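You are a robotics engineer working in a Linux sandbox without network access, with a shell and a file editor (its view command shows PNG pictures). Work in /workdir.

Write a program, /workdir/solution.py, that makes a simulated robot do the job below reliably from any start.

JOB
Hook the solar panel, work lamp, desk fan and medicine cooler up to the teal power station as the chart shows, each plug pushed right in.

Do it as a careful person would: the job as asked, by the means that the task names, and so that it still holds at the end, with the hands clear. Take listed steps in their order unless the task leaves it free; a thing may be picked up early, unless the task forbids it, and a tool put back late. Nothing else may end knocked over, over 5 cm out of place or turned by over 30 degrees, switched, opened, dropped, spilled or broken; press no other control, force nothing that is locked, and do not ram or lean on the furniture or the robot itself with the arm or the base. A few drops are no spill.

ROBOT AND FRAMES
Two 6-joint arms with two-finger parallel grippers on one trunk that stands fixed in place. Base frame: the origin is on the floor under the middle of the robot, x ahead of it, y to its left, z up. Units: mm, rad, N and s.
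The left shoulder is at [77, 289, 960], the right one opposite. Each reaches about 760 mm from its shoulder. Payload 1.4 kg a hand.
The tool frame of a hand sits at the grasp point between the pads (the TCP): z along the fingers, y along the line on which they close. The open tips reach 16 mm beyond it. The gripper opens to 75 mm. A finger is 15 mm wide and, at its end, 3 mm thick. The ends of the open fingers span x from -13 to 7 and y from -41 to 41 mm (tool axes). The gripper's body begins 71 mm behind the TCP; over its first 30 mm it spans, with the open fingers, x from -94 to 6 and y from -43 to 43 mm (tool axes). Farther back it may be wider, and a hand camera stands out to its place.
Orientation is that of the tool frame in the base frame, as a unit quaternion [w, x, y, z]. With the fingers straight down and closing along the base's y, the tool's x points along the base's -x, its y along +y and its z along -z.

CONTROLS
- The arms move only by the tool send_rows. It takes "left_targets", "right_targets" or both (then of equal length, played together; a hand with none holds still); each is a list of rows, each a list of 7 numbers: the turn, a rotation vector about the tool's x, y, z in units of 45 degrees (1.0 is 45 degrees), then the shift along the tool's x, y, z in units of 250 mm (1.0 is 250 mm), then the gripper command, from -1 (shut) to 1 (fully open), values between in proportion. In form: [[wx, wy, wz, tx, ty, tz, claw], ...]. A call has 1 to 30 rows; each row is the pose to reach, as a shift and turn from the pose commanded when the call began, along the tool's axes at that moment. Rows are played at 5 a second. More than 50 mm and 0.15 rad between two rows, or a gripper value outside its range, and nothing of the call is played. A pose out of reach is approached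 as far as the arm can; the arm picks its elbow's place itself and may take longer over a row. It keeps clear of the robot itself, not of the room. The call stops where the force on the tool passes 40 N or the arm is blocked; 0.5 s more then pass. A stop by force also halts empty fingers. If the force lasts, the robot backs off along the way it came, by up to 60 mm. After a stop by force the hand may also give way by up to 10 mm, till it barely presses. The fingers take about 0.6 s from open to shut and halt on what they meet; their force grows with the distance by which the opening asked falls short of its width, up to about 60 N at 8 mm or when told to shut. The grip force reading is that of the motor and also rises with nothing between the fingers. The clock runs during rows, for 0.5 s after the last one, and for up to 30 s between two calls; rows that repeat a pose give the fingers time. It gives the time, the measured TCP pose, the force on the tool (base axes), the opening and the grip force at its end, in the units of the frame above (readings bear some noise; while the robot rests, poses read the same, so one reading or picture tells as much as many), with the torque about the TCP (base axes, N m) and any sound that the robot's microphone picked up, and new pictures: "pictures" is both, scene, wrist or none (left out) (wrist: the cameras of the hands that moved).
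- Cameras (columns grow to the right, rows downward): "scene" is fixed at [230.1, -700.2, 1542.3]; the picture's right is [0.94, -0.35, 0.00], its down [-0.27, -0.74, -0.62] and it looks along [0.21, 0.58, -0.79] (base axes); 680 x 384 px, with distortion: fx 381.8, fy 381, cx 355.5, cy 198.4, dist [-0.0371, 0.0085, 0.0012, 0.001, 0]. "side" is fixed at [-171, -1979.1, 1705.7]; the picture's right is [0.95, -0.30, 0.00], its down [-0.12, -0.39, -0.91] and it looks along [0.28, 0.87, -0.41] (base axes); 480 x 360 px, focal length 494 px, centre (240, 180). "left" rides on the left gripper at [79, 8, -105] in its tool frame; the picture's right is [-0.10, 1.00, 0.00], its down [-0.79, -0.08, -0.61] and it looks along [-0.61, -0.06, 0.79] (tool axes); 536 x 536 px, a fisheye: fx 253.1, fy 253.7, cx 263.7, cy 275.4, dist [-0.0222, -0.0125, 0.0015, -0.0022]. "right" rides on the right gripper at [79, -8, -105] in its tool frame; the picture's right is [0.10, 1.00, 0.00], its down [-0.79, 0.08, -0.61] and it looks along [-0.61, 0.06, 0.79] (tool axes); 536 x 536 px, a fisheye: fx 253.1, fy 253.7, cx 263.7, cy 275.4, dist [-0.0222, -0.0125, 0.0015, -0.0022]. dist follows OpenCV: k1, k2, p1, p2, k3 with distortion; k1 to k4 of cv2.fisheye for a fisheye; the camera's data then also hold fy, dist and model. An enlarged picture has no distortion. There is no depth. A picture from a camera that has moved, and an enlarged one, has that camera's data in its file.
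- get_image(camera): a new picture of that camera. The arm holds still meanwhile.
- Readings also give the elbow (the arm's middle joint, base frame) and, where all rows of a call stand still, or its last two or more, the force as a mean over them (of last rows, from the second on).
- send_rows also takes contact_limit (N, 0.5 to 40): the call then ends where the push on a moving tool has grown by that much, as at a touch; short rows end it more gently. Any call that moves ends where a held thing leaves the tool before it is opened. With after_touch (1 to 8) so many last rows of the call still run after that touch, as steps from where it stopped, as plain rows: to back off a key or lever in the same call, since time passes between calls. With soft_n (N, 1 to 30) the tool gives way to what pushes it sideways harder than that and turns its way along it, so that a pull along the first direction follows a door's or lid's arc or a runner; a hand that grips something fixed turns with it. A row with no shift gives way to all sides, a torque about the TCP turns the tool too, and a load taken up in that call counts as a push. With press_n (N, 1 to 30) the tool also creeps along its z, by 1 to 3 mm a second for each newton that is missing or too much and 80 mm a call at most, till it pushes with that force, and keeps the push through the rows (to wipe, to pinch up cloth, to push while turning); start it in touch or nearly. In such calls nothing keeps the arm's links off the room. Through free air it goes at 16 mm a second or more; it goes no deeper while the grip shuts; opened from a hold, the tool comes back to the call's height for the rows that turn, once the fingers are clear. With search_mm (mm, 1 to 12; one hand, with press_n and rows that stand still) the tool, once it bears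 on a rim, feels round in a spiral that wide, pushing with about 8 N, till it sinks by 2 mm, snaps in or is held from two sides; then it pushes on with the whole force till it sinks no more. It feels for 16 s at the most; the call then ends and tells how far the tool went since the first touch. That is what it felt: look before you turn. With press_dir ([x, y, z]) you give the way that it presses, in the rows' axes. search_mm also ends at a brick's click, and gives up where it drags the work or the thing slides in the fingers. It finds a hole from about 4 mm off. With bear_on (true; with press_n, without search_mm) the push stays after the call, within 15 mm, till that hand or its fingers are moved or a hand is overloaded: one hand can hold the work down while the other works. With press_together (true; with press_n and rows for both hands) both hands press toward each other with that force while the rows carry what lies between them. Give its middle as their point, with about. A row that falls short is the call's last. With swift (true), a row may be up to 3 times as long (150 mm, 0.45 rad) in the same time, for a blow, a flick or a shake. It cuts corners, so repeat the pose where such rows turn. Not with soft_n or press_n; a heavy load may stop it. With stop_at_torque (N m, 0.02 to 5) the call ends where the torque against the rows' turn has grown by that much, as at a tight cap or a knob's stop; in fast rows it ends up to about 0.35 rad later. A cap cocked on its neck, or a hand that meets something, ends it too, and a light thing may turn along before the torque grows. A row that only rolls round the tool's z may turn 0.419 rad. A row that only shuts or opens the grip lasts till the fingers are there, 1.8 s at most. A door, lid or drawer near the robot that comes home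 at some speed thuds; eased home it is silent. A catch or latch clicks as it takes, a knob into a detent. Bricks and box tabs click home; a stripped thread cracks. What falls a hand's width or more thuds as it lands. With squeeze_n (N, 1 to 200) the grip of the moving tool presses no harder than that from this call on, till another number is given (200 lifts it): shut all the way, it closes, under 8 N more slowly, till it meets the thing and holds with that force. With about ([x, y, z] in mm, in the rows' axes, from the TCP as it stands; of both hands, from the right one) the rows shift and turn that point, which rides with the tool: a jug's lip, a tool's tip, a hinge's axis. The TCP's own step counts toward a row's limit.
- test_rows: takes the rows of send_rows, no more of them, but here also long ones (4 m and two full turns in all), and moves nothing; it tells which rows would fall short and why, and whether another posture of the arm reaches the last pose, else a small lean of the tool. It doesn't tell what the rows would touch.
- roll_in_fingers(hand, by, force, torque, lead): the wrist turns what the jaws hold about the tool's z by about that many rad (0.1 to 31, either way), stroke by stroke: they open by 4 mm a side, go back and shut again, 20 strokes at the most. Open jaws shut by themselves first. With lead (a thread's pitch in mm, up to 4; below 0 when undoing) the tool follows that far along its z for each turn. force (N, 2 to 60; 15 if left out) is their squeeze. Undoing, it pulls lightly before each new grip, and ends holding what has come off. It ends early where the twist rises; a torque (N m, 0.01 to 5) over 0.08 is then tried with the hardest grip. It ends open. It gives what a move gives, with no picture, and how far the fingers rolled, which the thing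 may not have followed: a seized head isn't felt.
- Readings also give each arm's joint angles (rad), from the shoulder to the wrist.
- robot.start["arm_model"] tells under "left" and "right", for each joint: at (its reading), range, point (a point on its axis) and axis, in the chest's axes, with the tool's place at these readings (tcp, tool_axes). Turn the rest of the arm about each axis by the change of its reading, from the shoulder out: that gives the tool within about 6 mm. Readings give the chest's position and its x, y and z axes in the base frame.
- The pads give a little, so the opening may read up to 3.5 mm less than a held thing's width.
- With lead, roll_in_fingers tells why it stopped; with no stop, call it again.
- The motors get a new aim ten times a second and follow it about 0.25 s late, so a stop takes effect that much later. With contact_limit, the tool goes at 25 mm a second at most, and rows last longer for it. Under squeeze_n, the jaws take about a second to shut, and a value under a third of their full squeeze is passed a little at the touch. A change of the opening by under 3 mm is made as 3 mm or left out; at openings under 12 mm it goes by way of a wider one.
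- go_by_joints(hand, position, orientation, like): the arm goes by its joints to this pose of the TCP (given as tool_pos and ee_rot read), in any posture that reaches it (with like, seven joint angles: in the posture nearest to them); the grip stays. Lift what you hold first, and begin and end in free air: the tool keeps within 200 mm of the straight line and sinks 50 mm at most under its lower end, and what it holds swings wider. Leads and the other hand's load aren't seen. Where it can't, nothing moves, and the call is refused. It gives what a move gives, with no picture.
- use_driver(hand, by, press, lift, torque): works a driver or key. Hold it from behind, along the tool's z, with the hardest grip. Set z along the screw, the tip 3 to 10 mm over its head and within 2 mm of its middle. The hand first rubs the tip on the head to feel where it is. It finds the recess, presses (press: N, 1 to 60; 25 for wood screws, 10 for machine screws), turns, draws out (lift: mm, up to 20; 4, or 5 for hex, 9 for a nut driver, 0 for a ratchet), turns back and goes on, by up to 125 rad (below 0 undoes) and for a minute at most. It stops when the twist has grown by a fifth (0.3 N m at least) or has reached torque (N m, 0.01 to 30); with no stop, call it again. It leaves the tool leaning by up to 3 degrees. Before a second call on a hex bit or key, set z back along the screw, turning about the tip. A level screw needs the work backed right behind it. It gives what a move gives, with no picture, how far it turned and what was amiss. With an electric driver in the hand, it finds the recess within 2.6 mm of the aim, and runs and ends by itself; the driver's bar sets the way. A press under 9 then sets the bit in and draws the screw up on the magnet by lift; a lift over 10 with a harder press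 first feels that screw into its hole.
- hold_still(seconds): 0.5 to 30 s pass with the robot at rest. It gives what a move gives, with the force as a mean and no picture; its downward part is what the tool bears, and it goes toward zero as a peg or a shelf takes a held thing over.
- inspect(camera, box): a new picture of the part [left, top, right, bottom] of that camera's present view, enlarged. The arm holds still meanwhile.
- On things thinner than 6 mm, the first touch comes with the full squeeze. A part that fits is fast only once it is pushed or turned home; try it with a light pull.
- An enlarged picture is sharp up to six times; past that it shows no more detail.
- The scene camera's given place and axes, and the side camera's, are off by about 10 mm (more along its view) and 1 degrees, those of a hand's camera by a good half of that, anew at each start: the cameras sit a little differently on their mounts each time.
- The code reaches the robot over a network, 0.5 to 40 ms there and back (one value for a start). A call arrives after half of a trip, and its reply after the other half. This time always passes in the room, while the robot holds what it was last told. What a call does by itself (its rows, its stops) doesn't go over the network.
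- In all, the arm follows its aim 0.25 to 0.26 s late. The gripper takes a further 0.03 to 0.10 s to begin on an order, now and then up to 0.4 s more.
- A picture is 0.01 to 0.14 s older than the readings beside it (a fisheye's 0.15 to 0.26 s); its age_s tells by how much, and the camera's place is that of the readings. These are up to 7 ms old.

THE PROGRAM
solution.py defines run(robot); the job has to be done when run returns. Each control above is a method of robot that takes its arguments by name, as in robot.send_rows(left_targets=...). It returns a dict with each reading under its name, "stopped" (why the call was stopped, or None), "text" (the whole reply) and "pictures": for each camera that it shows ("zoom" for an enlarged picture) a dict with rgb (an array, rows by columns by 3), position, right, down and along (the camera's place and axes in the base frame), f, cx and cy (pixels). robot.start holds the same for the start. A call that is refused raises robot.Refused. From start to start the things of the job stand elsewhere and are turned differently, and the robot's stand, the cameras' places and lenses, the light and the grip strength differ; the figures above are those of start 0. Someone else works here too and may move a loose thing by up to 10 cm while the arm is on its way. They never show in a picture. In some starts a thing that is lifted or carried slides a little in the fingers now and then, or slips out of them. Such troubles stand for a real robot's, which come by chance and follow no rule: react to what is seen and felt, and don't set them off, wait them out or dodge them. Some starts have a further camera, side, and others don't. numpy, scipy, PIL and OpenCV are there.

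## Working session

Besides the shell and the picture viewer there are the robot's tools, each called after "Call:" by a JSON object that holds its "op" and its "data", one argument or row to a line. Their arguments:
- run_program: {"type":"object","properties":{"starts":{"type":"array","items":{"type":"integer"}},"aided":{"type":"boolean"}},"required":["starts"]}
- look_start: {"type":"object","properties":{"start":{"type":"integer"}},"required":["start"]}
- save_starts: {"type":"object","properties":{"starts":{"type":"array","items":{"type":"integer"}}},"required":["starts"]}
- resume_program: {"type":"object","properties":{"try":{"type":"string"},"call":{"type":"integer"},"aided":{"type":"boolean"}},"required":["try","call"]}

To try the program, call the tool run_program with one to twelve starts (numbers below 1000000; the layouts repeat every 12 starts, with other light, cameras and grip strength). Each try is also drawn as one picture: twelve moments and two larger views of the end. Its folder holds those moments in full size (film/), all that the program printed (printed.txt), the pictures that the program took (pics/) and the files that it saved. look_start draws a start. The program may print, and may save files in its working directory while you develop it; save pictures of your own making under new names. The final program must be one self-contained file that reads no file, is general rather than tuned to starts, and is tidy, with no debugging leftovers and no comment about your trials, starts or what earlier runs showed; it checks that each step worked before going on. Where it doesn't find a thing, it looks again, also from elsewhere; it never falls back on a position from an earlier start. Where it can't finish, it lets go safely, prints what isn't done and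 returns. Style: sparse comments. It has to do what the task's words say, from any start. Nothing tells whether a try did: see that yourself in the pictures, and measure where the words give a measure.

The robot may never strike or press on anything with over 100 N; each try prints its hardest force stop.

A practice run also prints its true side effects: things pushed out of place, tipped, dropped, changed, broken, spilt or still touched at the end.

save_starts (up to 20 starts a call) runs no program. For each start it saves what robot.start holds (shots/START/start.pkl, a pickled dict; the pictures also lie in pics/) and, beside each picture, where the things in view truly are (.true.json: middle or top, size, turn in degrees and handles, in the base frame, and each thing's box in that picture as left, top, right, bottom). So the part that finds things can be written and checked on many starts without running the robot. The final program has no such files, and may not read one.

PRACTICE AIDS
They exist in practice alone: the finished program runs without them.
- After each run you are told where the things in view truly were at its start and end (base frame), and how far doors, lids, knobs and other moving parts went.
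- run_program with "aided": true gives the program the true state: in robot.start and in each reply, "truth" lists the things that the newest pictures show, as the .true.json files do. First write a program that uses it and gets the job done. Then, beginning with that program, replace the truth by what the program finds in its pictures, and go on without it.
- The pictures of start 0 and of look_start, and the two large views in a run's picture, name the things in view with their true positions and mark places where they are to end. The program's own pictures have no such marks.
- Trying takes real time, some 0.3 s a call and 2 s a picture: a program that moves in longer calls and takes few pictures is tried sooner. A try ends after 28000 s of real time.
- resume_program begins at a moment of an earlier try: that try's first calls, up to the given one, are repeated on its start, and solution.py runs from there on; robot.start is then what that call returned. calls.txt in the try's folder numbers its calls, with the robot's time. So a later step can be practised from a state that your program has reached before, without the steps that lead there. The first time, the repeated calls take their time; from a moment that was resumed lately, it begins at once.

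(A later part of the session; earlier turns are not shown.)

```bash
cd /workdir && cat src/d_plugs.py src/e_sockets.py; cat dev.py sm.py lg.sh
```

```text
# ---------------------------------------------------------------- plugs

BODY = 28.0  # a plug's frame is at the front of its body, x toward the tip
KINDS = {"round": (13.0, 13.0, 9.5), "slim": (13.0, 11.0, 6.5), "wide": (17.0, 11.0, 9.0)}  # width, height, tip
TINTS = {"yellow": [0.5, 0.5, -1], "red": [1, -1, 0], "blue": [-1, 0, 1], "white": [0, 0, 1]}
AREA = np.array([[200, -700], [620, 600]])


def balanced(rgb, where=None):
    """Colours scaled so that the usual one, the mat's or the table's, is grey."""
    sample = (rgb[where] if np.any(where) else rgb.reshape(-1, 3))[::7] + 5
    return rgb / np.median(sample / sample.mean(1, keepdims=True), 0).astype(np.float32)


def colour_maps(rgb):
    """How much each pixel of a top view (1 mm a pixel) looks like each lead, 0 to 1."""
    r, g, b = rgb.transpose(2, 0, 1)
    top, low = rgb.max(2) + 15, rgb.min(2)
    light = np.log(blur(top, 0.7))
    ground = cv2.morphologyEx(light, cv2.MORPH_OPEN, cv2.getStructuringElement(cv2.MORPH_ELLIPSE, (29, 29)))
    grey = np.clip((low + 15) / top * 7 - 4.2, 0, 1)
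    maps = {"yellow": ((np.minimum(r, g) - b) / top - 0.15) / 0.25,
            "red": ((r - np.maximum(g, b) - np.maximum(g - b, 0)) / top - 0.1) / 0.25,
            "blue": ((b - (r + g) / 2) / top - 0.12) / 0.22,
            "white": (light - ground - 0.12) / 0.45}
    maps = {name: np.clip(value, 0, 1) for name, value in maps.items()}
    maps["white"] *= grey
    return maps


def body_of(kind):
    width, height, _ = KINDS[kind]
    angles = (np.arange(20) + 0.5) * 18 * DEG
    ways = np.c_[np.cos(angles), np.sin(angles)]
    radius, bevel = (6.2, 0.3) if kind == "round" else (1.5, 0.9)
    core = 0 if kind == "round" else np.sign(ways) * [width / 2 - radius, height / 2 - radius]
    rings = ((0, bevel), (-bevel, 0), (bevel - BODY, 0), (-BODY, bevel))
    return np.vstack([np.c_[np.full(20, x), core + ways * (radius - less)] for x, less in rings])


def lying(kind, middle, heading):
    return level([middle[0], middle[1], MAT_Z + KINDS[kind][1] / 2], heading) @ frame([BODY / 2, 0, 0])


class Plug:
    def __init__(self, colour, kind, pose, score=0.0):
        self.colour, self.kind, self.pose, self.score = colour, kind, pose, score
        self.crowded = False

    @property
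    def middle(self):
        return carry(self.pose, [-BODY / 2, 0, 0])

    def fitted(self, view, spread, hand=None):
        """This plug moved till its outline lies on the picture's. spread: along, front y, rear y, front z, rear z."""
        spread, body = np.array(spread, float), body_of(self.kind)
        scale = view.focal[0] / carry(inv(view.pose), self.middle)[2]
        tint = blur(view.rgb @ np.float32(TINTS[self.colour]), max(0.2 * scale, 0.7))
        contrast = 0.3 * max(np.percentile(lookup(tint, view.pixels(carry(self.pose, body * 0.7))), 85), 25)
        clear = view.clear if hand is None else self.clear_in_hand(view, hand)

        def pose_at(x):
            return self.pose @ frame([x[0], x[1], x[3]], turn(np.array([0, x[4] - x[3], x[1] - x[2]]) / BODY))

        def edges(x, reach):
            hull = cv2.convexHull(view.pixels(carry(pose_at(x), body)).astype(np.float32))[:, 0]
            hull = np.vstack([hull, hull[:1]])
            run = np.r_[0, np.cumsum(norm(np.diff(hull, axis=0), axis=1))]
            ring = np.array([np.interp(np.linspace(0, run[-1], 161), run, side) for side in hull.T]).T
            points, out = (ring[1:] + ring[:-1]) / 2, normals_of(ring[:-1], ring[1:]) * reach * scale
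            inner, outer = lookup(tint, [points - out, points + out])
            return np.tanh(np.maximum(inner - outer, 0) / contrast), lookup(clear, points) * run[-1] / scale / 160

        def cost(u, reach):
            strength, length = edges(u * spread, reach)
            return 0.25 * u @ u - (strength - 0.25) @ length

        wide = [i for i in range(5) if spread[i] > 1.5]
        grid = np.zeros((9 ** len(wide), 5))
        grid[:, wide] = np.array(np.meshgrid(*[np.linspace(-1.6, 1.6, 9)] * len(wide))).reshape(len(wide), len(grid)).T
        u = min(grid, key=lambda u: cost(u, 1.2))
        for reach in (1.0, 0.5):
            simplex = u + np.vstack([np.zeros(5), np.diag(np.minimum(reach / spread, 1))])
            u = minimize(cost, u, (reach,), "Nelder-Mead", options=dict(initial_simplex=simplex, maxfev=200)).x
        strength, length = edges(u * spread, 0.8)
        return Plug(self.colour, self.kind, pose_at(u * spread), strength @ length / max(length.sum(), 20))

    def clear_in_hand(self, view, hand):
        """The camera sits beside the gap, so one finger hides the front of a held plug."""
        side = np.sign(carry(inv(hand), view.pose[:3, 3])[1])
        inner = KINDS[self.kind][0] / 2 - 1.2
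        finger = [(6, side * y, z) for y in (inner, inner + 9) for z in (-25, 8)]
        clear = np.ones_like(view.clear)
        return cv2.fillConvexPoly(clear, cv2.convexHull(view.pixels(carry(hand, finger)).astype(np.int32)), 0)


class TopView:
    """The table from straight above, 1 mm a pixel: rows are x, columns y."""

    def __init__(self, views, area=AREA):
        self.corner = np.array(area[0], int)
        (x0, y0), (x1, y1) = np.array(area, int)
        self.grid = np.mgrid[x0:x1, y0:y1, MAT_Z + 5:MAT_Z + 6].transpose(1, 2, 3, 0)[:, :, 0]
        total, weights = 0, 1e-30
        for view in views:
            pixels = view.pixels(self.grid)
            steep = unit(view.pose[:3, 3] - self.grid)[..., 2] * view.shows(pixels)
            weight = (steep * (steep > 0.5))[..., None] ** 30
            total, weights = total + weight * balanced(lookup(view.rgb, pixels), steep > 0.7), weights + weight
        self.seen = weights[..., 0] > 1e-20
        nearest = ndimage.distance_transform_edt(~self.seen, return_distances=False, return_indices=True)
        self.rgb = (total / weights).astype(np.float32)[tuple(nearest)]
        self.maps = {name: value * self.seen for name, value in colour_maps(self.rgb).items()}

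    def at(self, image, points):
        return lookup(image, (np.asarray(points)[..., :2] - self.corner)[..., ::-1])

    def others(self, colour):
        return np.max([image for name, image in self.maps.items() if name != colour], 0)

    def plugs(self, colour, allowed=True):
        """The places that look most like a plug of this colour, best first."""
        image = self.maps[colour]
        spots = self.grid[::2, ::2][((blur(image, 4) > 0.3) & allowed)[::2, ::2]]
        if not len(spots):
            return []
        headings = np.arange(-180, 180, 10) * DEG
        turns = np.array([turn([0, 0, heading])[:2, :2] for heading in headings], np.float32)

        def mean(xs, ys):
            offsets = np.array([(x, y) for x in xs for y in ys], np.float32) @ turns.transpose(0, 2, 1)
            return self.at(image, spots[:, None, None, :2] + offsets).mean(2)

        length = range(-12, 13, 4)
        flanks = np.minimum(mean(length, [-5]), mean(length, [5]))
        ends = np.minimum(mean([-12, -8], [-4, 0, 4]), mean([8, 12], [-4, 0, 4]))
        ground = mean(length, [-13, 13]) + mean([-21], [-8, 8]) / 2 + mean([19, 27], [-5, 0, 5]) / 2
        scores = 0.55 * flanks + 0.3 * ends + 0.15 * mean([-17, -22, -27, -32], [0]) - 0.4 * ground
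        best, found = scores.max(1), []
        kind = "round" if colour in ("yellow", "red") else "slim"
        while len(found) < 4 and best.max() > 0.25:
            i = best.argmax()
            found.append(Plug(colour, kind, lying(kind, spots[i], headings[scores[i].argmax()]), best[i]))
            best[norm((carry(inv(found[-1].pose), spots)[:, :2] + [BODY / 2, 0]) / [28, 12], axis=1) < 1] = 0
        return found
# ---------------------------------------------------------------- sockets

SOCKET_Z = MAT_Z + 35.5  # a socket's frame is at its mouth, x into the device
HOLES = {"round": (6.5, 6.5), "slim": (9.5, 3.8), "wide": (13.2, 5.6)}
RIM = 0.85
# Per device: the colour of its front, and boxes round it (front, back, right, left, top) in its frame.
DEVICES = {
    "power station": ("dark", [(0, 130, -105, 105, 87), (45, 85, -70, 70, 121)]),
    "solar panel": ("dark", [(0, 170, -48, 112, 28), (12, 170, -48, 112, 70), (35, 170, -48, 112, 140),
                             (80, 170, -48, 112, 250)]),
    "work lamp": ("yellow", [(0, 110, -43, 43, 28), (25, 90, -43, 43, 110)]),
    "desk fan": ("white", [(0, 110, -50, 50, 28), (25, 90, -55, 55, 137)]),
    "medicine cooler": ("blue", [(0, 170, -84, 41, 90)]),
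}
# The chart, in the order of work: label, device, place along its front, kind of plug, lead.
CHART = [
    ("SOLAR OUT", "solar panel", 0, "round", "yellow"), ("SOLAR IN", "power station", 75, "round", "yellow"),
    ("12 V IN", "medicine cooler", 0, "round", "red"), ("12 V OUT", "power station", -75, "round", "red"),
    ("LAMP 5 V", "work lamp", 0, "slim", "white"), ("USB 1", "power station", 25, "wide", "white"),
    ("FAN 5 V", "desk fan", 0, "slim", "blue"), ("USB 2", "power station", -25, "wide", "blue"),
]


def face_grid(right, left, bottom, top, step):
    z, y = np.mgrid[bottom:top + 1e-6:step, right:left + 1e-6:step]
    return np.dstack([0 * y, y, z])


def details(grey, step, mask=None):
    """The picture without its shading; with a mask, only the fine details of what that lets through."""
    image = np.sqrt(np.maximum(grey, 0))
    if mask is None:
        return blur(image, 0.3 / step) - blur(image, 5 / step)
    mask = np.ones_like(image) * mask
    fine, coarse = (blur(image * mask, size / step) / (blur(mask, size / step) + 1e-4) for size in (0.3, 1.5))
    return (fine - coarse) * mask


def socket_scores(grey, kind, step):
    """How much each pixel of an upright picture of a front looks like a socket: in a dark, and in a light front."""
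    _, y, z = np.abs(face_grid(-13, 13, -8, 8, step)).transpose(2, 0, 1)
    width, height = HOLES[kind]
    outside = np.hypot(y, z) - width / 2 if kind == "round" else np.maximum(y - width / 2, z - height / 2)
    hole, ring = (np.clip(0.5 - (outside - edge) / step, 0, 1).astype(np.float32) for edge in (0, RIM))
    image, scores = details(grey, step), []
    spread = np.sqrt(np.maximum(cv2.blur(image ** 2, y.shape[::-1]) - cv2.blur(image, y.shape[::-1]) ** 2, 0) + 0.01)
    for front, rim in ((0.3, 1.0), (1.0, 0.8)):
        stencil = details(blur(0.1 + front * (1 - ring) + rim * (ring - hole), 0.3 / step), step)
        stencil = (stencil - stencil.mean()) / stencil.std() / stencil.size
        scores.append(cv2.filter2D(image, -1, stencil) / spread)
    return np.array(scores)


def front_colour(rgb, dark):
    r, g, b = rgb / (rgb.max() + 15)
    return "yellow" if min(r, g) - b > 0.3 else "blue" if b - r > 0.25 else "dark" if dark else "white"


def spot_sockets(view):
    """What looks like a socket at the sockets' height: (kind, colour of the front, place, score)."""
    eye, rgb, spots = view.pose[:3, 3], balanced(view.rgb), []
    for x in np.arange(400, 700, 40):
        if x < eye[0] + 130:
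            continue
        band = 12 + 25 * (eye[2] - SOCKET_Z) / (x - eye[0])
        grid = face_grid(-220, 220, -band, band, 0.5) + [x, eye[1], SOCKET_Z]
        pixels = view.pixels(grid)
        picture = lookup(rgb, pixels)
        places = eye + (grid - eye) * (SOCKET_Z - eye[2]) / (grid[..., 2:] - eye[2])
        usable = cv2.erode(view.shows(pixels).astype(np.uint8), np.ones((21, 35))) * (np.abs(places[..., 0] - x) < 25)
        for kind in HOLES:
            scores = socket_scores(picture.mean(2), kind, 0.5)
            score = scores.max(0)
            for i, j in np.argwhere((score * usable > 0.55) & (score == cv2.dilate(score, np.ones((15, 25))))):
                around = np.median(picture[i - 14:i + 15, max(j - 24, 0):j + 25].reshape(-1, 3), 0)
                spots.append((kind, front_colour(around, scores[0, i, j] == score[i, j]), places[i, j], score[i, j]))
    return spots


class Device:
    def __init__(self, name):
        self.name, self.pose, self.sockets = name, None, []
        self.colour, self.boxes = DEVICES[name]

    def place_by(self, spots):
        """Put the device where the spots fit its free sockets best. Tells whether they do."""
        free = [socket for socket in self.sockets if not socket.done]
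        spots = [spot for spot in spots if spot[1] == self.colour]
        old = 0.0 if self.pose is None else heading_of(self.pose)
        headings = np.arange(-24, 25, 2) * DEG if len(free) > 1 else [old]
        poses = [level(place, heading) @ frame([0, -socket.offset, 0]) for kind, _, place, score in spots
                 for socket in free for heading in headings if kind == socket.kind and score > 0.65]

        def fit(pose):
            return np.mean([max([score - (norm(carry(pose, [0, socket.offset, 0]) - place) / 20) ** 2
                                 for kind, _, place, score in spots if kind == socket.kind] + [0]) for socket in free])

        best = max(poses, key=fit, default=None)
        log('place', self.name, None if best is None else (best[:2, 3], round(heading_of(best) / DEG), round(fit(best), 2)))
        if best is None or fit(best) < 0.68:
            return False
        self.pose = best
        return True

    def distance(self, points):
        """From each point to the device with the plugs that are in it."""
        local = carry(inv(self.pose), points)
        boxes = self.boxes + [(-40, 0, s.offset - 9, s.offset + 9, 7) for s in self.sockets if s.done]
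        beyond = [np.maximum([front, right, -99] - local, local - [back, left, top])
                  for front, back, right, left, top in boxes]
        return np.min(norm(np.maximum(beyond, 0), axis=-1) + np.minimum(np.max(beyond, -1), 0), 0)


class Socket:
    STEP = 0.25
    LABEL = (-36, 36, -9, 23)

    def __init__(self, label, device, offset, kind, colour):
        self.label, self.device, self.offset, self.kind, self.colour = label, device, offset, kind, colour
        self.done, self.face = False, None
        device.sockets.append(self)

    @property
    def pose(self):
        return self.device.pose @ frame([0, self.offset, 0])

    @pose.setter
    def pose(self, pose):
        self.device.pose = pose @ frame([0, -self.offset, 0])

    def ray_in(self, view, reach=18):
        """The way from the camera to the socket's hole, if that shows within reach of where it should be."""
        pixels = view.pixels(carry(self.pose, face_grid(*(reach + 15) * np.array([-1, 1, -1, 1]), self.STEP)))
        scores = socket_scores(lookup(view.grey, pixels), self.kind, self.STEP).max(0)[60:-60, 60:-60]
        log('ray', self.label, scores.max())
        if scores.max() < 0.68:
            return None
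        z, y = peak_of(scores) * self.STEP - reach
        return unit(carry(self.pose, [0, y, z]) - view.pose[:3, 3])

    def measure(self, views):
        """Place the socket from two pictures and remember its label. Tells whether both show it."""
        rays, eyes = [self.ray_in(view) for view in views], [view.pose[:3, 3] for view in views]
        if any(ray is None for ray in rays):
            return False
        across = [np.eye(3) - np.outer(ray, ray) for ray in rays]
        place = np.linalg.solve(sum(across) + np.diag([0, 0, 0.25]),
                                sum(a @ eye for a, eye in zip(across, eyes)) + [0, 0, 0.25 * SOCKET_Z])
        mouths = [eye + ray * (ray @ (place - eye)) for eye, ray in zip(eyes, rays)]
        label = face_grid(-32, 32, 8, 24, self.STEP)

        def likeness(heading):
            a, b = (details(lookup(view.grey, view.pixels(carry(level(mouth, heading), label))), self.STEP)
                    for view, mouth in zip(views, mouths))
            return np.sum(a * b) / norm(a) / norm(b)

        scores = np.array([likeness(heading * DEG) for heading in range(-30, 31, 2)])
        heading = (2 * peak_of(scores)[0] - 30) * DEG
        log('measure', self.label, place, place - self.pose[:3, 3], heading / DEG, scores.max())
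        if scores.max() < 0.6:
            return False
        self.pose, self.face = level(place, heading), (views[0], level(mouths[0], heading))
        return True

    def follow(self, view, plug, reach):
        """Correct the socket's place by what a picture shows of its label beside the fingers. Returns the likeness."""
        grid = face_grid(*(self.LABEL + reach * np.array([-1, 1, -1, 1])), self.STEP)
        pixels = view.pixels(carry(self.pose, grid))
        hidden = np.vstack([body_of(plug.kind) * [1, 1.25, 1.25], [(-BODY, y, z) for y in (-30, 30) for z in (0, -30)]])
        clear = cv2.erode(view.clear, np.ones((7, 7)))
        cv2.fillConvexPoly(clear, cv2.convexHull(view.pixels(carry(plug.pose, hidden)).astype(np.int32)), 0)
        mask = (view.shows(pixels) * lookup(clear, pixels) > 0.99).astype(np.float32)
        seen = details(lookup(view.grey, pixels), self.STEP, mask)
        known, pose = self.face
        face = details(lookup(known.grey, known.pixels(carry(pose, face_grid(*self.LABEL, self.STEP)))), self.STEP, 1)
        product, energy, known_energy = (cv2.matchTemplate(a, b, cv2.TM_CCORR) for a, b in
                                         ((seen, face), (seen ** 2, np.ones_like(face)), (mask, face ** 2)))
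        scores = product / np.sqrt((energy + 100) * (known_energy + 100))
        z, y = peak_of(scores) * self.STEP - reach
        log('follow', round(y, 2), round(z, 2), scores.max())
        self.dbg = (seen, face)  #dev
        if scores.max() > 0.5:
            self.pose = self.pose @ frame([0, y, z])
        return scores.max()
import pickle, time, os, traceback
np.set_printoptions(precision=2, suppress=True, linewidth=250)
_LOG = [None]; _T = [0.0, 0]
def log(*a):
    a = [round(float(v), 2) if isinstance(v, (float, np.floating)) else v for v in a]; a = [' '.join(str(v).replace('np.float64', '').replace('array', '').split()) for v in a]
    print(f'[{_T[1]} {_T[0]:.0f}s]', *a, file=_LOG[0], flush=True)
class Spy:
    def __init__(s, robot):
        s._r = robot; s.start = robot.start; s.Refused = robot.Refused; _LOG[0] = open('log.txt', 'w'); s.truth = robot.start.get('truth')
    def __getattr__(s, name):
        if name.startswith('_'): raise AttributeError(name)
        def f(**kw):
            r = getattr(s._r, name)(**kw); _T[1] += 1; _T[0] = r.get('time_s', _T[0])
            if r.get('truth'): s.truth = r['truth']
            odd = [l for l in r['text'].split('\n') if not l.startswith(('left_', 'right_', 'time_s', 'chest', 'left joints', 'right joints', 'stops so', 'hardest press', 'heard: snap')) and 'times; it has' not in l and l.strip()]
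            if odd and name != 'get_image': log('REPLY', name, odd)
            return r
        return f
def pack(v):
    d = dict(v.__dict__); d['rgb'] = cv2.imencode('.png', v.rgb.astype(np.uint8))[1]; d['clear'] = cv2.imencode('.png', v.clear.astype(np.uint8))[1]; del d['grey']; return d
def unpack(d):
    v = View.__new__(View); v.__dict__.update(d); v.rgb = cv2.imdecode(d['rgb'], 1).astype(np.float32); v.clear = cv2.imdecode(d['clear'], 0).astype(np.float32); v.grey = v.rgb.mean(2); return v
def keep(tag, view=None, **kw):
    if _LOG[0] is None: return
    with open('keep.pkl', 'ab') as f: pickle.dump(dict(tag=tag, call=_T[1], view=pack(view) if view is not None else None, **kw), f)
def kept(run, tag=None):
    out = []
    with open(f'/workdir/runs/{run}/keep.pkl', 'rb') as f:
        while True:
            try: d = pickle.load(f)
            except EOFError: return out
            if tag is None or d['tag'] == tag:
                if d['view'] is not None: d['view'] = unpack(d['view'])
                out.append(d)
class Fake:
    def __init__(s, start): s.start = start
import io
def checkpoint(tag, obj):
    if _LOG[0] is None: return
    class P(pickle.Pickler):
        def persistent_id(s, o):
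            if isinstance(o, (Spy, Fake)): return 'robot'
            if isinstance(o, type) and o.__name__ in globals() and globals()[o.__name__] is o and o.__module__ == Spy.__module__: return o.__name__
            if isinstance(o, dict) and 'time_s' in o and 'pictures' in o: return ('reply', {k: v for k, v in o.items() if k not in ('pictures', 'truth')})
            if isinstance(o, View): return ('view', pack(o))
            if isinstance(o, TopView): return ('reply', None)
    b = io.BytesIO(); P(b).dump(obj)
    with open('check.pkl', 'ab') as f: pickle.dump((_T[1], tag, b.getvalue()), f)
    log('CHECKPOINT', tag)
def restore(run, call, robot):
    class U(pickle.Unpickler):
        def persistent_load(s, p):
            if isinstance(p, tuple): return p[1] if p[0] == 'reply' else unpack(p[1])
            return robot if p == 'robot' else globals()[p]
    with open(f'/workdir/runs/{run}/check.pkl', 'rb') as f:
        while True:
            c, tag, b = pickle.load(f)
            if c == call: _T[1] = call; return U(io.BytesIO(b)).load()
def start_number(start):
    import glob
    for f in glob.glob('/workdir/cal/*.pkl'):
        d = pickle.load(open(f, 'rb'))
        if norm(np.array(d['key']) - start['pictures']['scene']['position']) < 0.01: return d
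def cached_arms(robot):
    arms = [Arm(robot, s) for s in ('left', 'right')]
    for a, c in zip(arms, start_number(robot.start)['cal']): a.offsets, a.mount, a.shift = c
    return arms
def up(v): return np.ascontiguousarray(v.rgb[::-1, ::-1, ::-1].astype(np.uint8))
def draw_plug(im, v, p, col=(0, 255, 0)):
    h = cv2.convexHull(v.pixels(carry(p.pose, body_of(p.kind))).astype(np.float32))[:, 0]; n = np.array(v.grey.shape[::-1]) - 1
    cv2.polylines(im, [((n - h) * 8).astype(np.int32)], True, col, 1, cv2.LINE_AA, 3)
    cv2.circle(im, tuple(int(t) for t in n - v.pixels(carry(p.pose, [KINDS[p.kind][2], 0, 0]))), 3, col, -1); return im
# compact summary of runs
import re,sys,glob
for pat in sys.argv[1:]:
  for d in sorted(glob.glob(f'/workdir/runs/{pat}*' if '_' not in pat else f'/workdir/runs/{pat}'),key=lambda d:int(d.split('start')[1])):
    out=[];cp='';rock=0;last=''
    for l in open(d+'/log.txt'):
        m=re.match(r'\[(\d+) (\d+)s\] (\S+) ?(.*)',l)
        if not m: continue
        c,t,k,r=m.groups()
        if k=='CHECKPOINT': cp=c
        elif k=='MOVE': out.append(f"{cp}:mv-{r[0]}"+('!' if 'way' in r else ''))
        elif k=='INSERT': out.append(f"{cp}:"+r.replace(' left','/L').replace(' right','/R').replace(' ',''))
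        elif k=='landed': out[-1]+='.';rock=0
        elif k in('push','rock'):
            rock+=k=='rock'
            if 'snap' in r: out[-1]+=r.split()[0]+'r'*rock
        elif k=='TROUBLE': out.append(f"<<{c} {r[4:90]}>>")
        elif k=='REPLY': out.append(f"({c} {r[11:75]})")
        elif k=='Traceback': out.append('CRASH '+r[-150:])
        elif k=='END': out.append(f"END {t}s {float(r.split()[1])/60:.0f}min")
    print(d.split('/')[-1],' '.join(out))
# lg.sh RUN from to [grep]
awk -v a=$2 -v b=$3 '{n=substr($1,2)+0} n>=a && n<=b' /workdir/runs/$1/log.txt | grep -v "hardest press" | grep -E "${4:-.}" | sed 's/np.float64//g; s/array//g; s/  */ /g; s/\[ /[/g' | cut -c1-${5:-200}
```

Call:
{"op": "run_program", "data": {
  "starts": [0,1,2,4,6,8]
}}

```text
start 0: the program ran to its end; ended at 1175 s after 587 calls; force stops 0; side effects: none; picture: runs/018_start0/film.png
truly, at the start (base frame, mm): yellow lead middle [366.0, -251.0, 744.0]; yellow round plug middle [376.0, -63.0, 748.0], turned -3.0 degrees; yellow round plug middle [356.0, -440.0, 748.0], turned 177.0 degrees; white lead middle [448.0, -234.0, 744.0]; white slim plug middle [435.0, -47.0, 747.0], turned 4.0 degrees; white wide plug middle [460.0, -423.0, 747.0], turned -176.0 degrees; blue lead middle [433.0, 201.0, 744.0]; blue wide plug middle [418.0, 389.0, 747.0], turned 5.0 degrees; blue slim plug middle [448.0, 14.0, 747.0], turned -176.0 degrees; red lead middle [332.0, 199.0, 744.0]; red round plug middle [331.0, 388.0, 748.0], turned 0.0 degrees; red round plug middle [332.0, 10.0, 748.0], turned -180.0 degrees; work lamp middle [596.0, 151.0, 814.0], turned -98.0 degrees; teal power station middle [611.0, -28.0, 819.0], turned -91.0 degrees; solar panel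 middle [631.0, 302.0, 883.0], turned -90.0 degrees; desk fan middle [586.0, -214.0, 827.0], turned -89.0 degrees
truly, at the end (base frame, mm): yellow lead middle [432.0, 196.0, 760.0]; yellow round plug middle [531.0, 271.0, 780.0], turned -90.0 degrees; yellow round plug middle [506.0, 52.0, 780.0], turned -90.0 degrees; white lead middle [399.0, 137.0, 752.0]; white slim plug middle [525.0, 161.0, 779.0], turned -98.0 degrees; white wide plug middle [420.0, -16.0, 750.0], turned -109.0 degrees; blue lead middle [401.0, 16.0, 745.0]; blue wide plug middle [419.0, 200.0, 747.0], turned 2.0 degrees; blue slim plug middle [342.0, -139.0, 748.0], turned 157.0 degrees; red lead middle [423.0, -186.0, 758.0]; red round plug middle [508.0, -98.0, 780.0], turned -89.0 degrees; red round plug middle [500.0, -333.0, 780.0], turned -90.0 degrees; teal power station middle [587.0, -23.0, 819.0], turned -90.0 degrees; work lamp middle [596.0, 151.0, 814.0], turned -98.0 degrees; desk fan middle [586.0, -214.0, 827.0], turned -89.0 degrees; gauze box middle [410.0, -585.0, 759.0], turned 3.0 degrees
CRASH

start 1: the program ran to its end; ended at 974 s after 514 calls; force stops 0; side effects: none; picture: runs/018_start1/film.png
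truly, at the start (base frame, mm): yellow lead middle [350.0, -252.0, 744.0]; yellow round plug middle [351.0, -63.0, 748.0], turned 0.0 degrees; yellow round plug middle [349.0, -441.0, 748.0], turned 180.0 degrees; white lead middle [425.0, -243.0, 744.0]; white slim plug middle [428.0, -56.0, 747.0], turned -1.0 degrees; white wide plug middle [422.0, -432.0, 747.0], turned 179.0 degrees; blue lead middle [421.0, 198.0, 744.0]; blue wide plug middle [418.0, 387.0, 747.0], turned 1.0 degrees; blue slim plug middle [424.0, 11.0, 747.0], turned -179.0 degrees; red lead middle [353.0, 196.0, 744.0]; red round plug middle [355.0, 385.0, 748.0], turned -1.0 degrees; red round plug middle [350.0, 7.0, 748.0], turned 179.0 degrees; teal power station middle [579.0, -30.0, 819.0], turned -90.0 degrees; desk fan middle [592.0, -212.0, 827.0], turned -86.0 degrees; work lamp middle [613.0, 138.0, 814.0], turned -90.0 degrees; medicine cooler middle [598.0, -370.0, 804.0], turned -92.0 degrees
truly, at the end (base frame, mm): yellow lead middle [432.0, 192.0, 759.0]; yellow round plug middle [535.0, 275.0, 779.0], turned -92.0 degrees; yellow round plug middle [499.0, 44.0, 780.0], turned -90.0 degrees; white lead middle [432.0, 118.0, 760.0]; white slim plug middle [541.0, 140.0, 779.0], turned -95.0 degrees; white wide plug middle [499.0, -6.0, 780.0], turned -90.0 degrees; blue lead middle [413.0, -105.0, 761.0]; blue wide plug middle [500.0, -56.0, 780.0], turned -90.0 degrees; blue slim plug middle [521.0, -216.0, 780.0], turned -86.0 degrees; red lead middle [421.0, -197.0, 759.0]; red round plug middle [500.0, -106.0, 779.0], turned -89.0 degrees; red round plug middle [498.0, -347.0, 779.0], turned -92.0 degrees; gauze box middle [410.0, -585.0, 759.0], turned 3.0 degrees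; medicine cooler middle [598.0, -370.0, 804.0], turned -92.0 degrees; penlight box middle [405.0, -665.0, 757.0], turned 1.0 degrees; solar panel middle [637.0, 301.0, 883.0], turned -93.0 degrees
left: []

start 2: the program ran to its end; ended at 926 s after 492 calls; force stops 0; side effects: none; picture: runs/018_start2/film.png
truly, at the start (base frame, mm): yellow lead middle [346.0, -223.0, 744.0]; yellow round plug middle [337.0, -34.0, 748.0], turned 3.0 degrees; yellow round plug middle [355.0, -412.0, 748.0], turned -177.0 degrees; white lead middle [462.0, -173.0, 744.0]; white slim plug middle [457.0, 14.0, 747.0], turned 2.0 degrees; white wide plug middle [468.0, -362.0, 747.0], turned -178.0 degrees; blue lead middle [413.0, 206.0, 744.0]; blue wide plug middle [417.0, 395.0, 747.0], turned -1.0 degrees; blue slim plug middle [409.0, 18.0, 747.0], turned 179.0 degrees; red lead middle [393.0, 143.0, 746.0]; red round plug middle [450.0, 317.0, 748.0], turned -7.0 degrees; red round plug middle [402.0, -58.0, 748.0], turned 173.0 degrees; teal power station middle [601.0, -24.0, 819.0], turned -96.0 degrees; desk fan middle [570.0, -210.0, 827.0], turned -90.0 degrees; work lamp middle [621.0, 163.0, 814.0], turned -90.0 degrees; solar panel middle [639.0, 307.0, 883.0], turned -89.0 degrees
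truly, at the end (base frame, mm): yellow lead middle [447.0, 202.0, 760.0]; yellow round plug middle [539.0, 276.0, 780.0], turned -90.0 degrees; yellow round plug middle [530.0, 59.0, 780.0], turned -96.0 degrees; white lead middle [448.0, 135.0, 760.0]; white slim plug middle [551.0, 163.0, 780.0], turned -90.0 degrees; white wide plug middle [524.0, 9.0, 780.0], turned -96.0 degrees; blue lead middle [444.0, -162.0, 766.0]; blue wide plug middle [519.0, -41.0, 780.0], turned -96.0 degrees; blue slim plug middle [499.0, -210.0, 780.0], turned -91.0 degrees; red lead middle [433.0, -189.0, 759.0]; red round plug middle [514.0, -91.0, 780.0], turned -95.0 degrees; red round plug middle [501.0, -332.0, 780.0], turned -91.0 degrees; gauze box middle [410.0, -585.0, 759.0], turned 3.0 degrees; medicine cooler middle [600.0, -353.0, 804.0], turned -90.0 degrees; desk fan middle [570.0, -210.0, 827.0], turned -90.0 degrees; penlight box middle [405.0, -665.0, 757.0], turned 1.0 degrees
left: []

start 4: the program ran to its end; ended at 1525 s after 824 calls; force stops 0; side effects: none; picture: runs/018_start4/film.png
truly, at the start (base frame, mm): yellow lead middle [391.0, -158.0, 748.0]; yellow round plug middle [410.0, 29.0, 748.0], turned -5.0 degrees; yellow round plug middle [381.0, -349.0, 748.0], turned 179.0 degrees; white lead middle [380.0, -249.0, 744.0]; white slim plug middle [395.0, -65.0, 747.0], turned -6.0 degrees; white wide plug middle [374.0, -438.0, 747.0], turned 177.0 degrees; blue lead middle [347.0, 93.0, 744.0]; blue wide plug middle [340.0, 284.0, 747.0], turned 1.0 degrees; blue slim plug middle [347.0, -94.0, 747.0], turned 179.0 degrees; red lead middle [383.0, 170.0, 746.0]; red round plug middle [405.0, 354.0, 748.0], turned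 -8.0 degrees; red round plug middle [349.0, -8.0, 748.0], turned 165.0 degrees; desk fan middle [560.0, -202.0, 827.0], turned -98.0 degrees; work lamp middle [533.0, 157.0, 814.0], turned -88.0 degrees; teal power station middle [542.0, -14.0, 819.0], turned -88.0 degrees; medicine cooler middle [584.0, -356.0, 804.0], turned -93.0 degrees
truly, at the end (base frame, mm): yellow lead middle [371.0, 39.0, 759.0]; yellow round plug middle [376.0, -38.0, 749.0], turned 0.0 degrees; yellow round plug middle [460.0, 59.0, 780.0], turned 92.0 degrees; white lead middle [381.0, -247.0, 744.0]; white slim plug middle [392.0, -57.0, 747.0], turned -5.0 degrees; white wide plug middle [374.0, -438.0, 747.0], turned 177.0 degrees; blue lead middle [347.0, 93.0, 744.0]; blue wide plug middle [340.0, 284.0, 747.0], turned 1.0 degrees; blue slim plug middle [332.0, -87.0, 747.0], turned 165.0 degrees; red lead middle [382.0, 168.0, 746.0]; red round plug middle [405.0, 354.0, 748.0], turned -8.0 degrees; red round plug middle [345.0, -11.0, 748.0], turned 163.0 degrees; teal power station middle [542.0, -14.0, 819.0], turned -88.0 degrees; work lamp middle [533.0, 157.0, 814.0], turned -88.0 degrees; desk fan middle [560.0, -202.0, 827.0], turned -98.0 degrees; solar panel middle [605.0, 321.0, 883.0], turned -87.0 degrees
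CRASH

start 6: the program ran to its end; ended at 1263 s after 677 calls; force stops 0; side effects: none; picture: runs/018_start6/film.png
truly, at the start (base frame, mm): yellow lead middle [391.0, -353.0, 744.0]; yellow round plug middle [389.0, -164.0, 748.0], turned 1.0 degrees; yellow round plug middle [394.0, -543.0, 748.0], turned -179.0 degrees; white lead middle [461.0, -351.0, 744.0]; white slim plug middle [468.0, -163.0, 747.0], turned -2.0 degrees; white wide plug middle [454.0, -540.0, 747.0], turned 178.0 degrees; blue lead middle [436.0, 98.0, 744.0]; blue wide plug middle [426.0, 287.0, 747.0], turned 3.0 degrees; blue slim plug middle [445.0, -89.0, 747.0], turned -177.0 degrees; red lead middle [336.0, 98.0, 744.0]; red round plug middle [338.0, 287.0, 748.0], turned 0.0 degrees; red round plug middle [335.0, -91.0, 748.0], turned 180.0 degrees; work lamp middle [585.0, 45.0, 814.0], turned -96.0 degrees; teal power station middle [580.0, -125.0, 819.0], turned -90.0 degrees; desk fan middle [611.0, -307.0, 827.0], turned -93.0 degrees; solar panel middle [605.0, 201.0, 883.0], turned -84.0 degrees
truly, at the end (base frame, mm): yellow lead middle [415.0, 87.0, 760.0]; yellow round plug middle [508.0, 161.0, 780.0], turned -84.0 degrees; yellow round plug middle [501.0, -50.0, 779.0], turned -90.0 degrees; white lead middle [417.0, 22.0, 760.0]; white slim plug middle [515.0, 52.0, 780.0], turned -96.0 degrees; white wide plug middle [501.0, -100.0, 780.0], turned -90.0 degrees; blue lead middle [422.0, -195.0, 763.0]; blue wide plug middle [500.0, -150.0, 780.0], turned -90.0 degrees; blue slim plug middle [540.0, -303.0, 779.0], turned -93.0 degrees; red lead middle [438.0, -297.0, 757.0]; red round plug middle [501.0, -200.0, 780.0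], turned -90.0 degrees; red round plug middle [536.0, -438.0, 780.0], turned -89.0 degrees; desk fan middle [611.0, -307.0, 827.0], turned -93.0 degrees; medicine cooler middle [636.0, -456.0, 804.0], turned -88.0 degrees; gauze box middle [410.0, -685.0, 759.0], turned 3.0 degrees; solar panel middle [605.0, 201.0, 883.0], turned -84.0 degrees
left: []

start 8: the program ran to its end; ended at 456 s after 263 calls; force stops 0; side effects: none; picture: runs/018_start8/film.png
truly, at the start (base frame, mm): yellow lead middle [314.0, -253.0, 744.0]; yellow round plug middle [289.0, -65.0, 748.0], turned 8.0 degrees; yellow round plug middle [339.0, -440.0, 748.0], turned -172.0 degrees; white lead middle [393.0, -231.0, 744.0]; white slim plug middle [398.0, -43.0, 747.0], turned -2.0 degrees; white wide plug middle [387.0, -419.0, 747.0], turned 178.0 degrees; blue lead middle [374.0, 203.0, 744.0]; blue wide plug middle [383.0, 392.0, 747.0], turned -3.0 degrees; blue slim plug middle [364.0, 16.0, 747.0], turned 177.0 degrees; red lead middle [292.0, 189.0, 744.0]; red round plug middle [294.0, 378.0, 748.0], turned -1.0 degrees; red round plug middle [290.0, 0.0, 748.0], turned 179.0 degrees; desk fan middle [569.0, -222.0, 827.0], turned -98.0 degrees; work lamp middle [540.0, 145.0, 814.0], turned -91.0 degrees; teal power station middle [527.0, -31.0, 819.0], turned -88.0 degrees; medicine cooler middle [578.0, -374.0, 804.0], turned -95.0 degrees
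truly, at the end (base frame, mm): yellow lead middle [346.0, 119.0, 753.0]; yellow round plug middle [240.0, -63.0, 747.0], turned 149.0 degrees; yellow round plug middle [466.0, 268.0, 780.0], turned -91.0 degrees; white lead middle [393.0, -231.0, 744.0]; white slim plug middle [398.0, -43.0, 747.0], turned -2.0 degrees; white wide plug middle [387.0, -419.0, 747.0], turned 178.0 degrees; blue lead middle [374.0, 203.0, 744.0]; blue wide plug middle [383.0, 392.0, 747.0], turned -3.0 degrees; blue slim plug middle [364.0, 16.0, 747.0], turned 177.0 degrees; red lead middle [292.0, 191.0, 744.0]; red round plug middle [283.0, 6.0, 749.0], turned 173.0 degrees; work lamp middle [540.0, 145.0, 814.0], turned -91.0 degrees; teal power station middle [527.0, -31.0, 819.0], turned -88.0 degrees; solar panel middle [567.0, 297.0, 883.0], turned -91.0 degrees; gauze box middle [360.0, -585.0, 759.0], turned 3.0 degrees; medicine cooler middle [578.0, -374.0, 804.0], turned -95.0 degrees
CRASH
```

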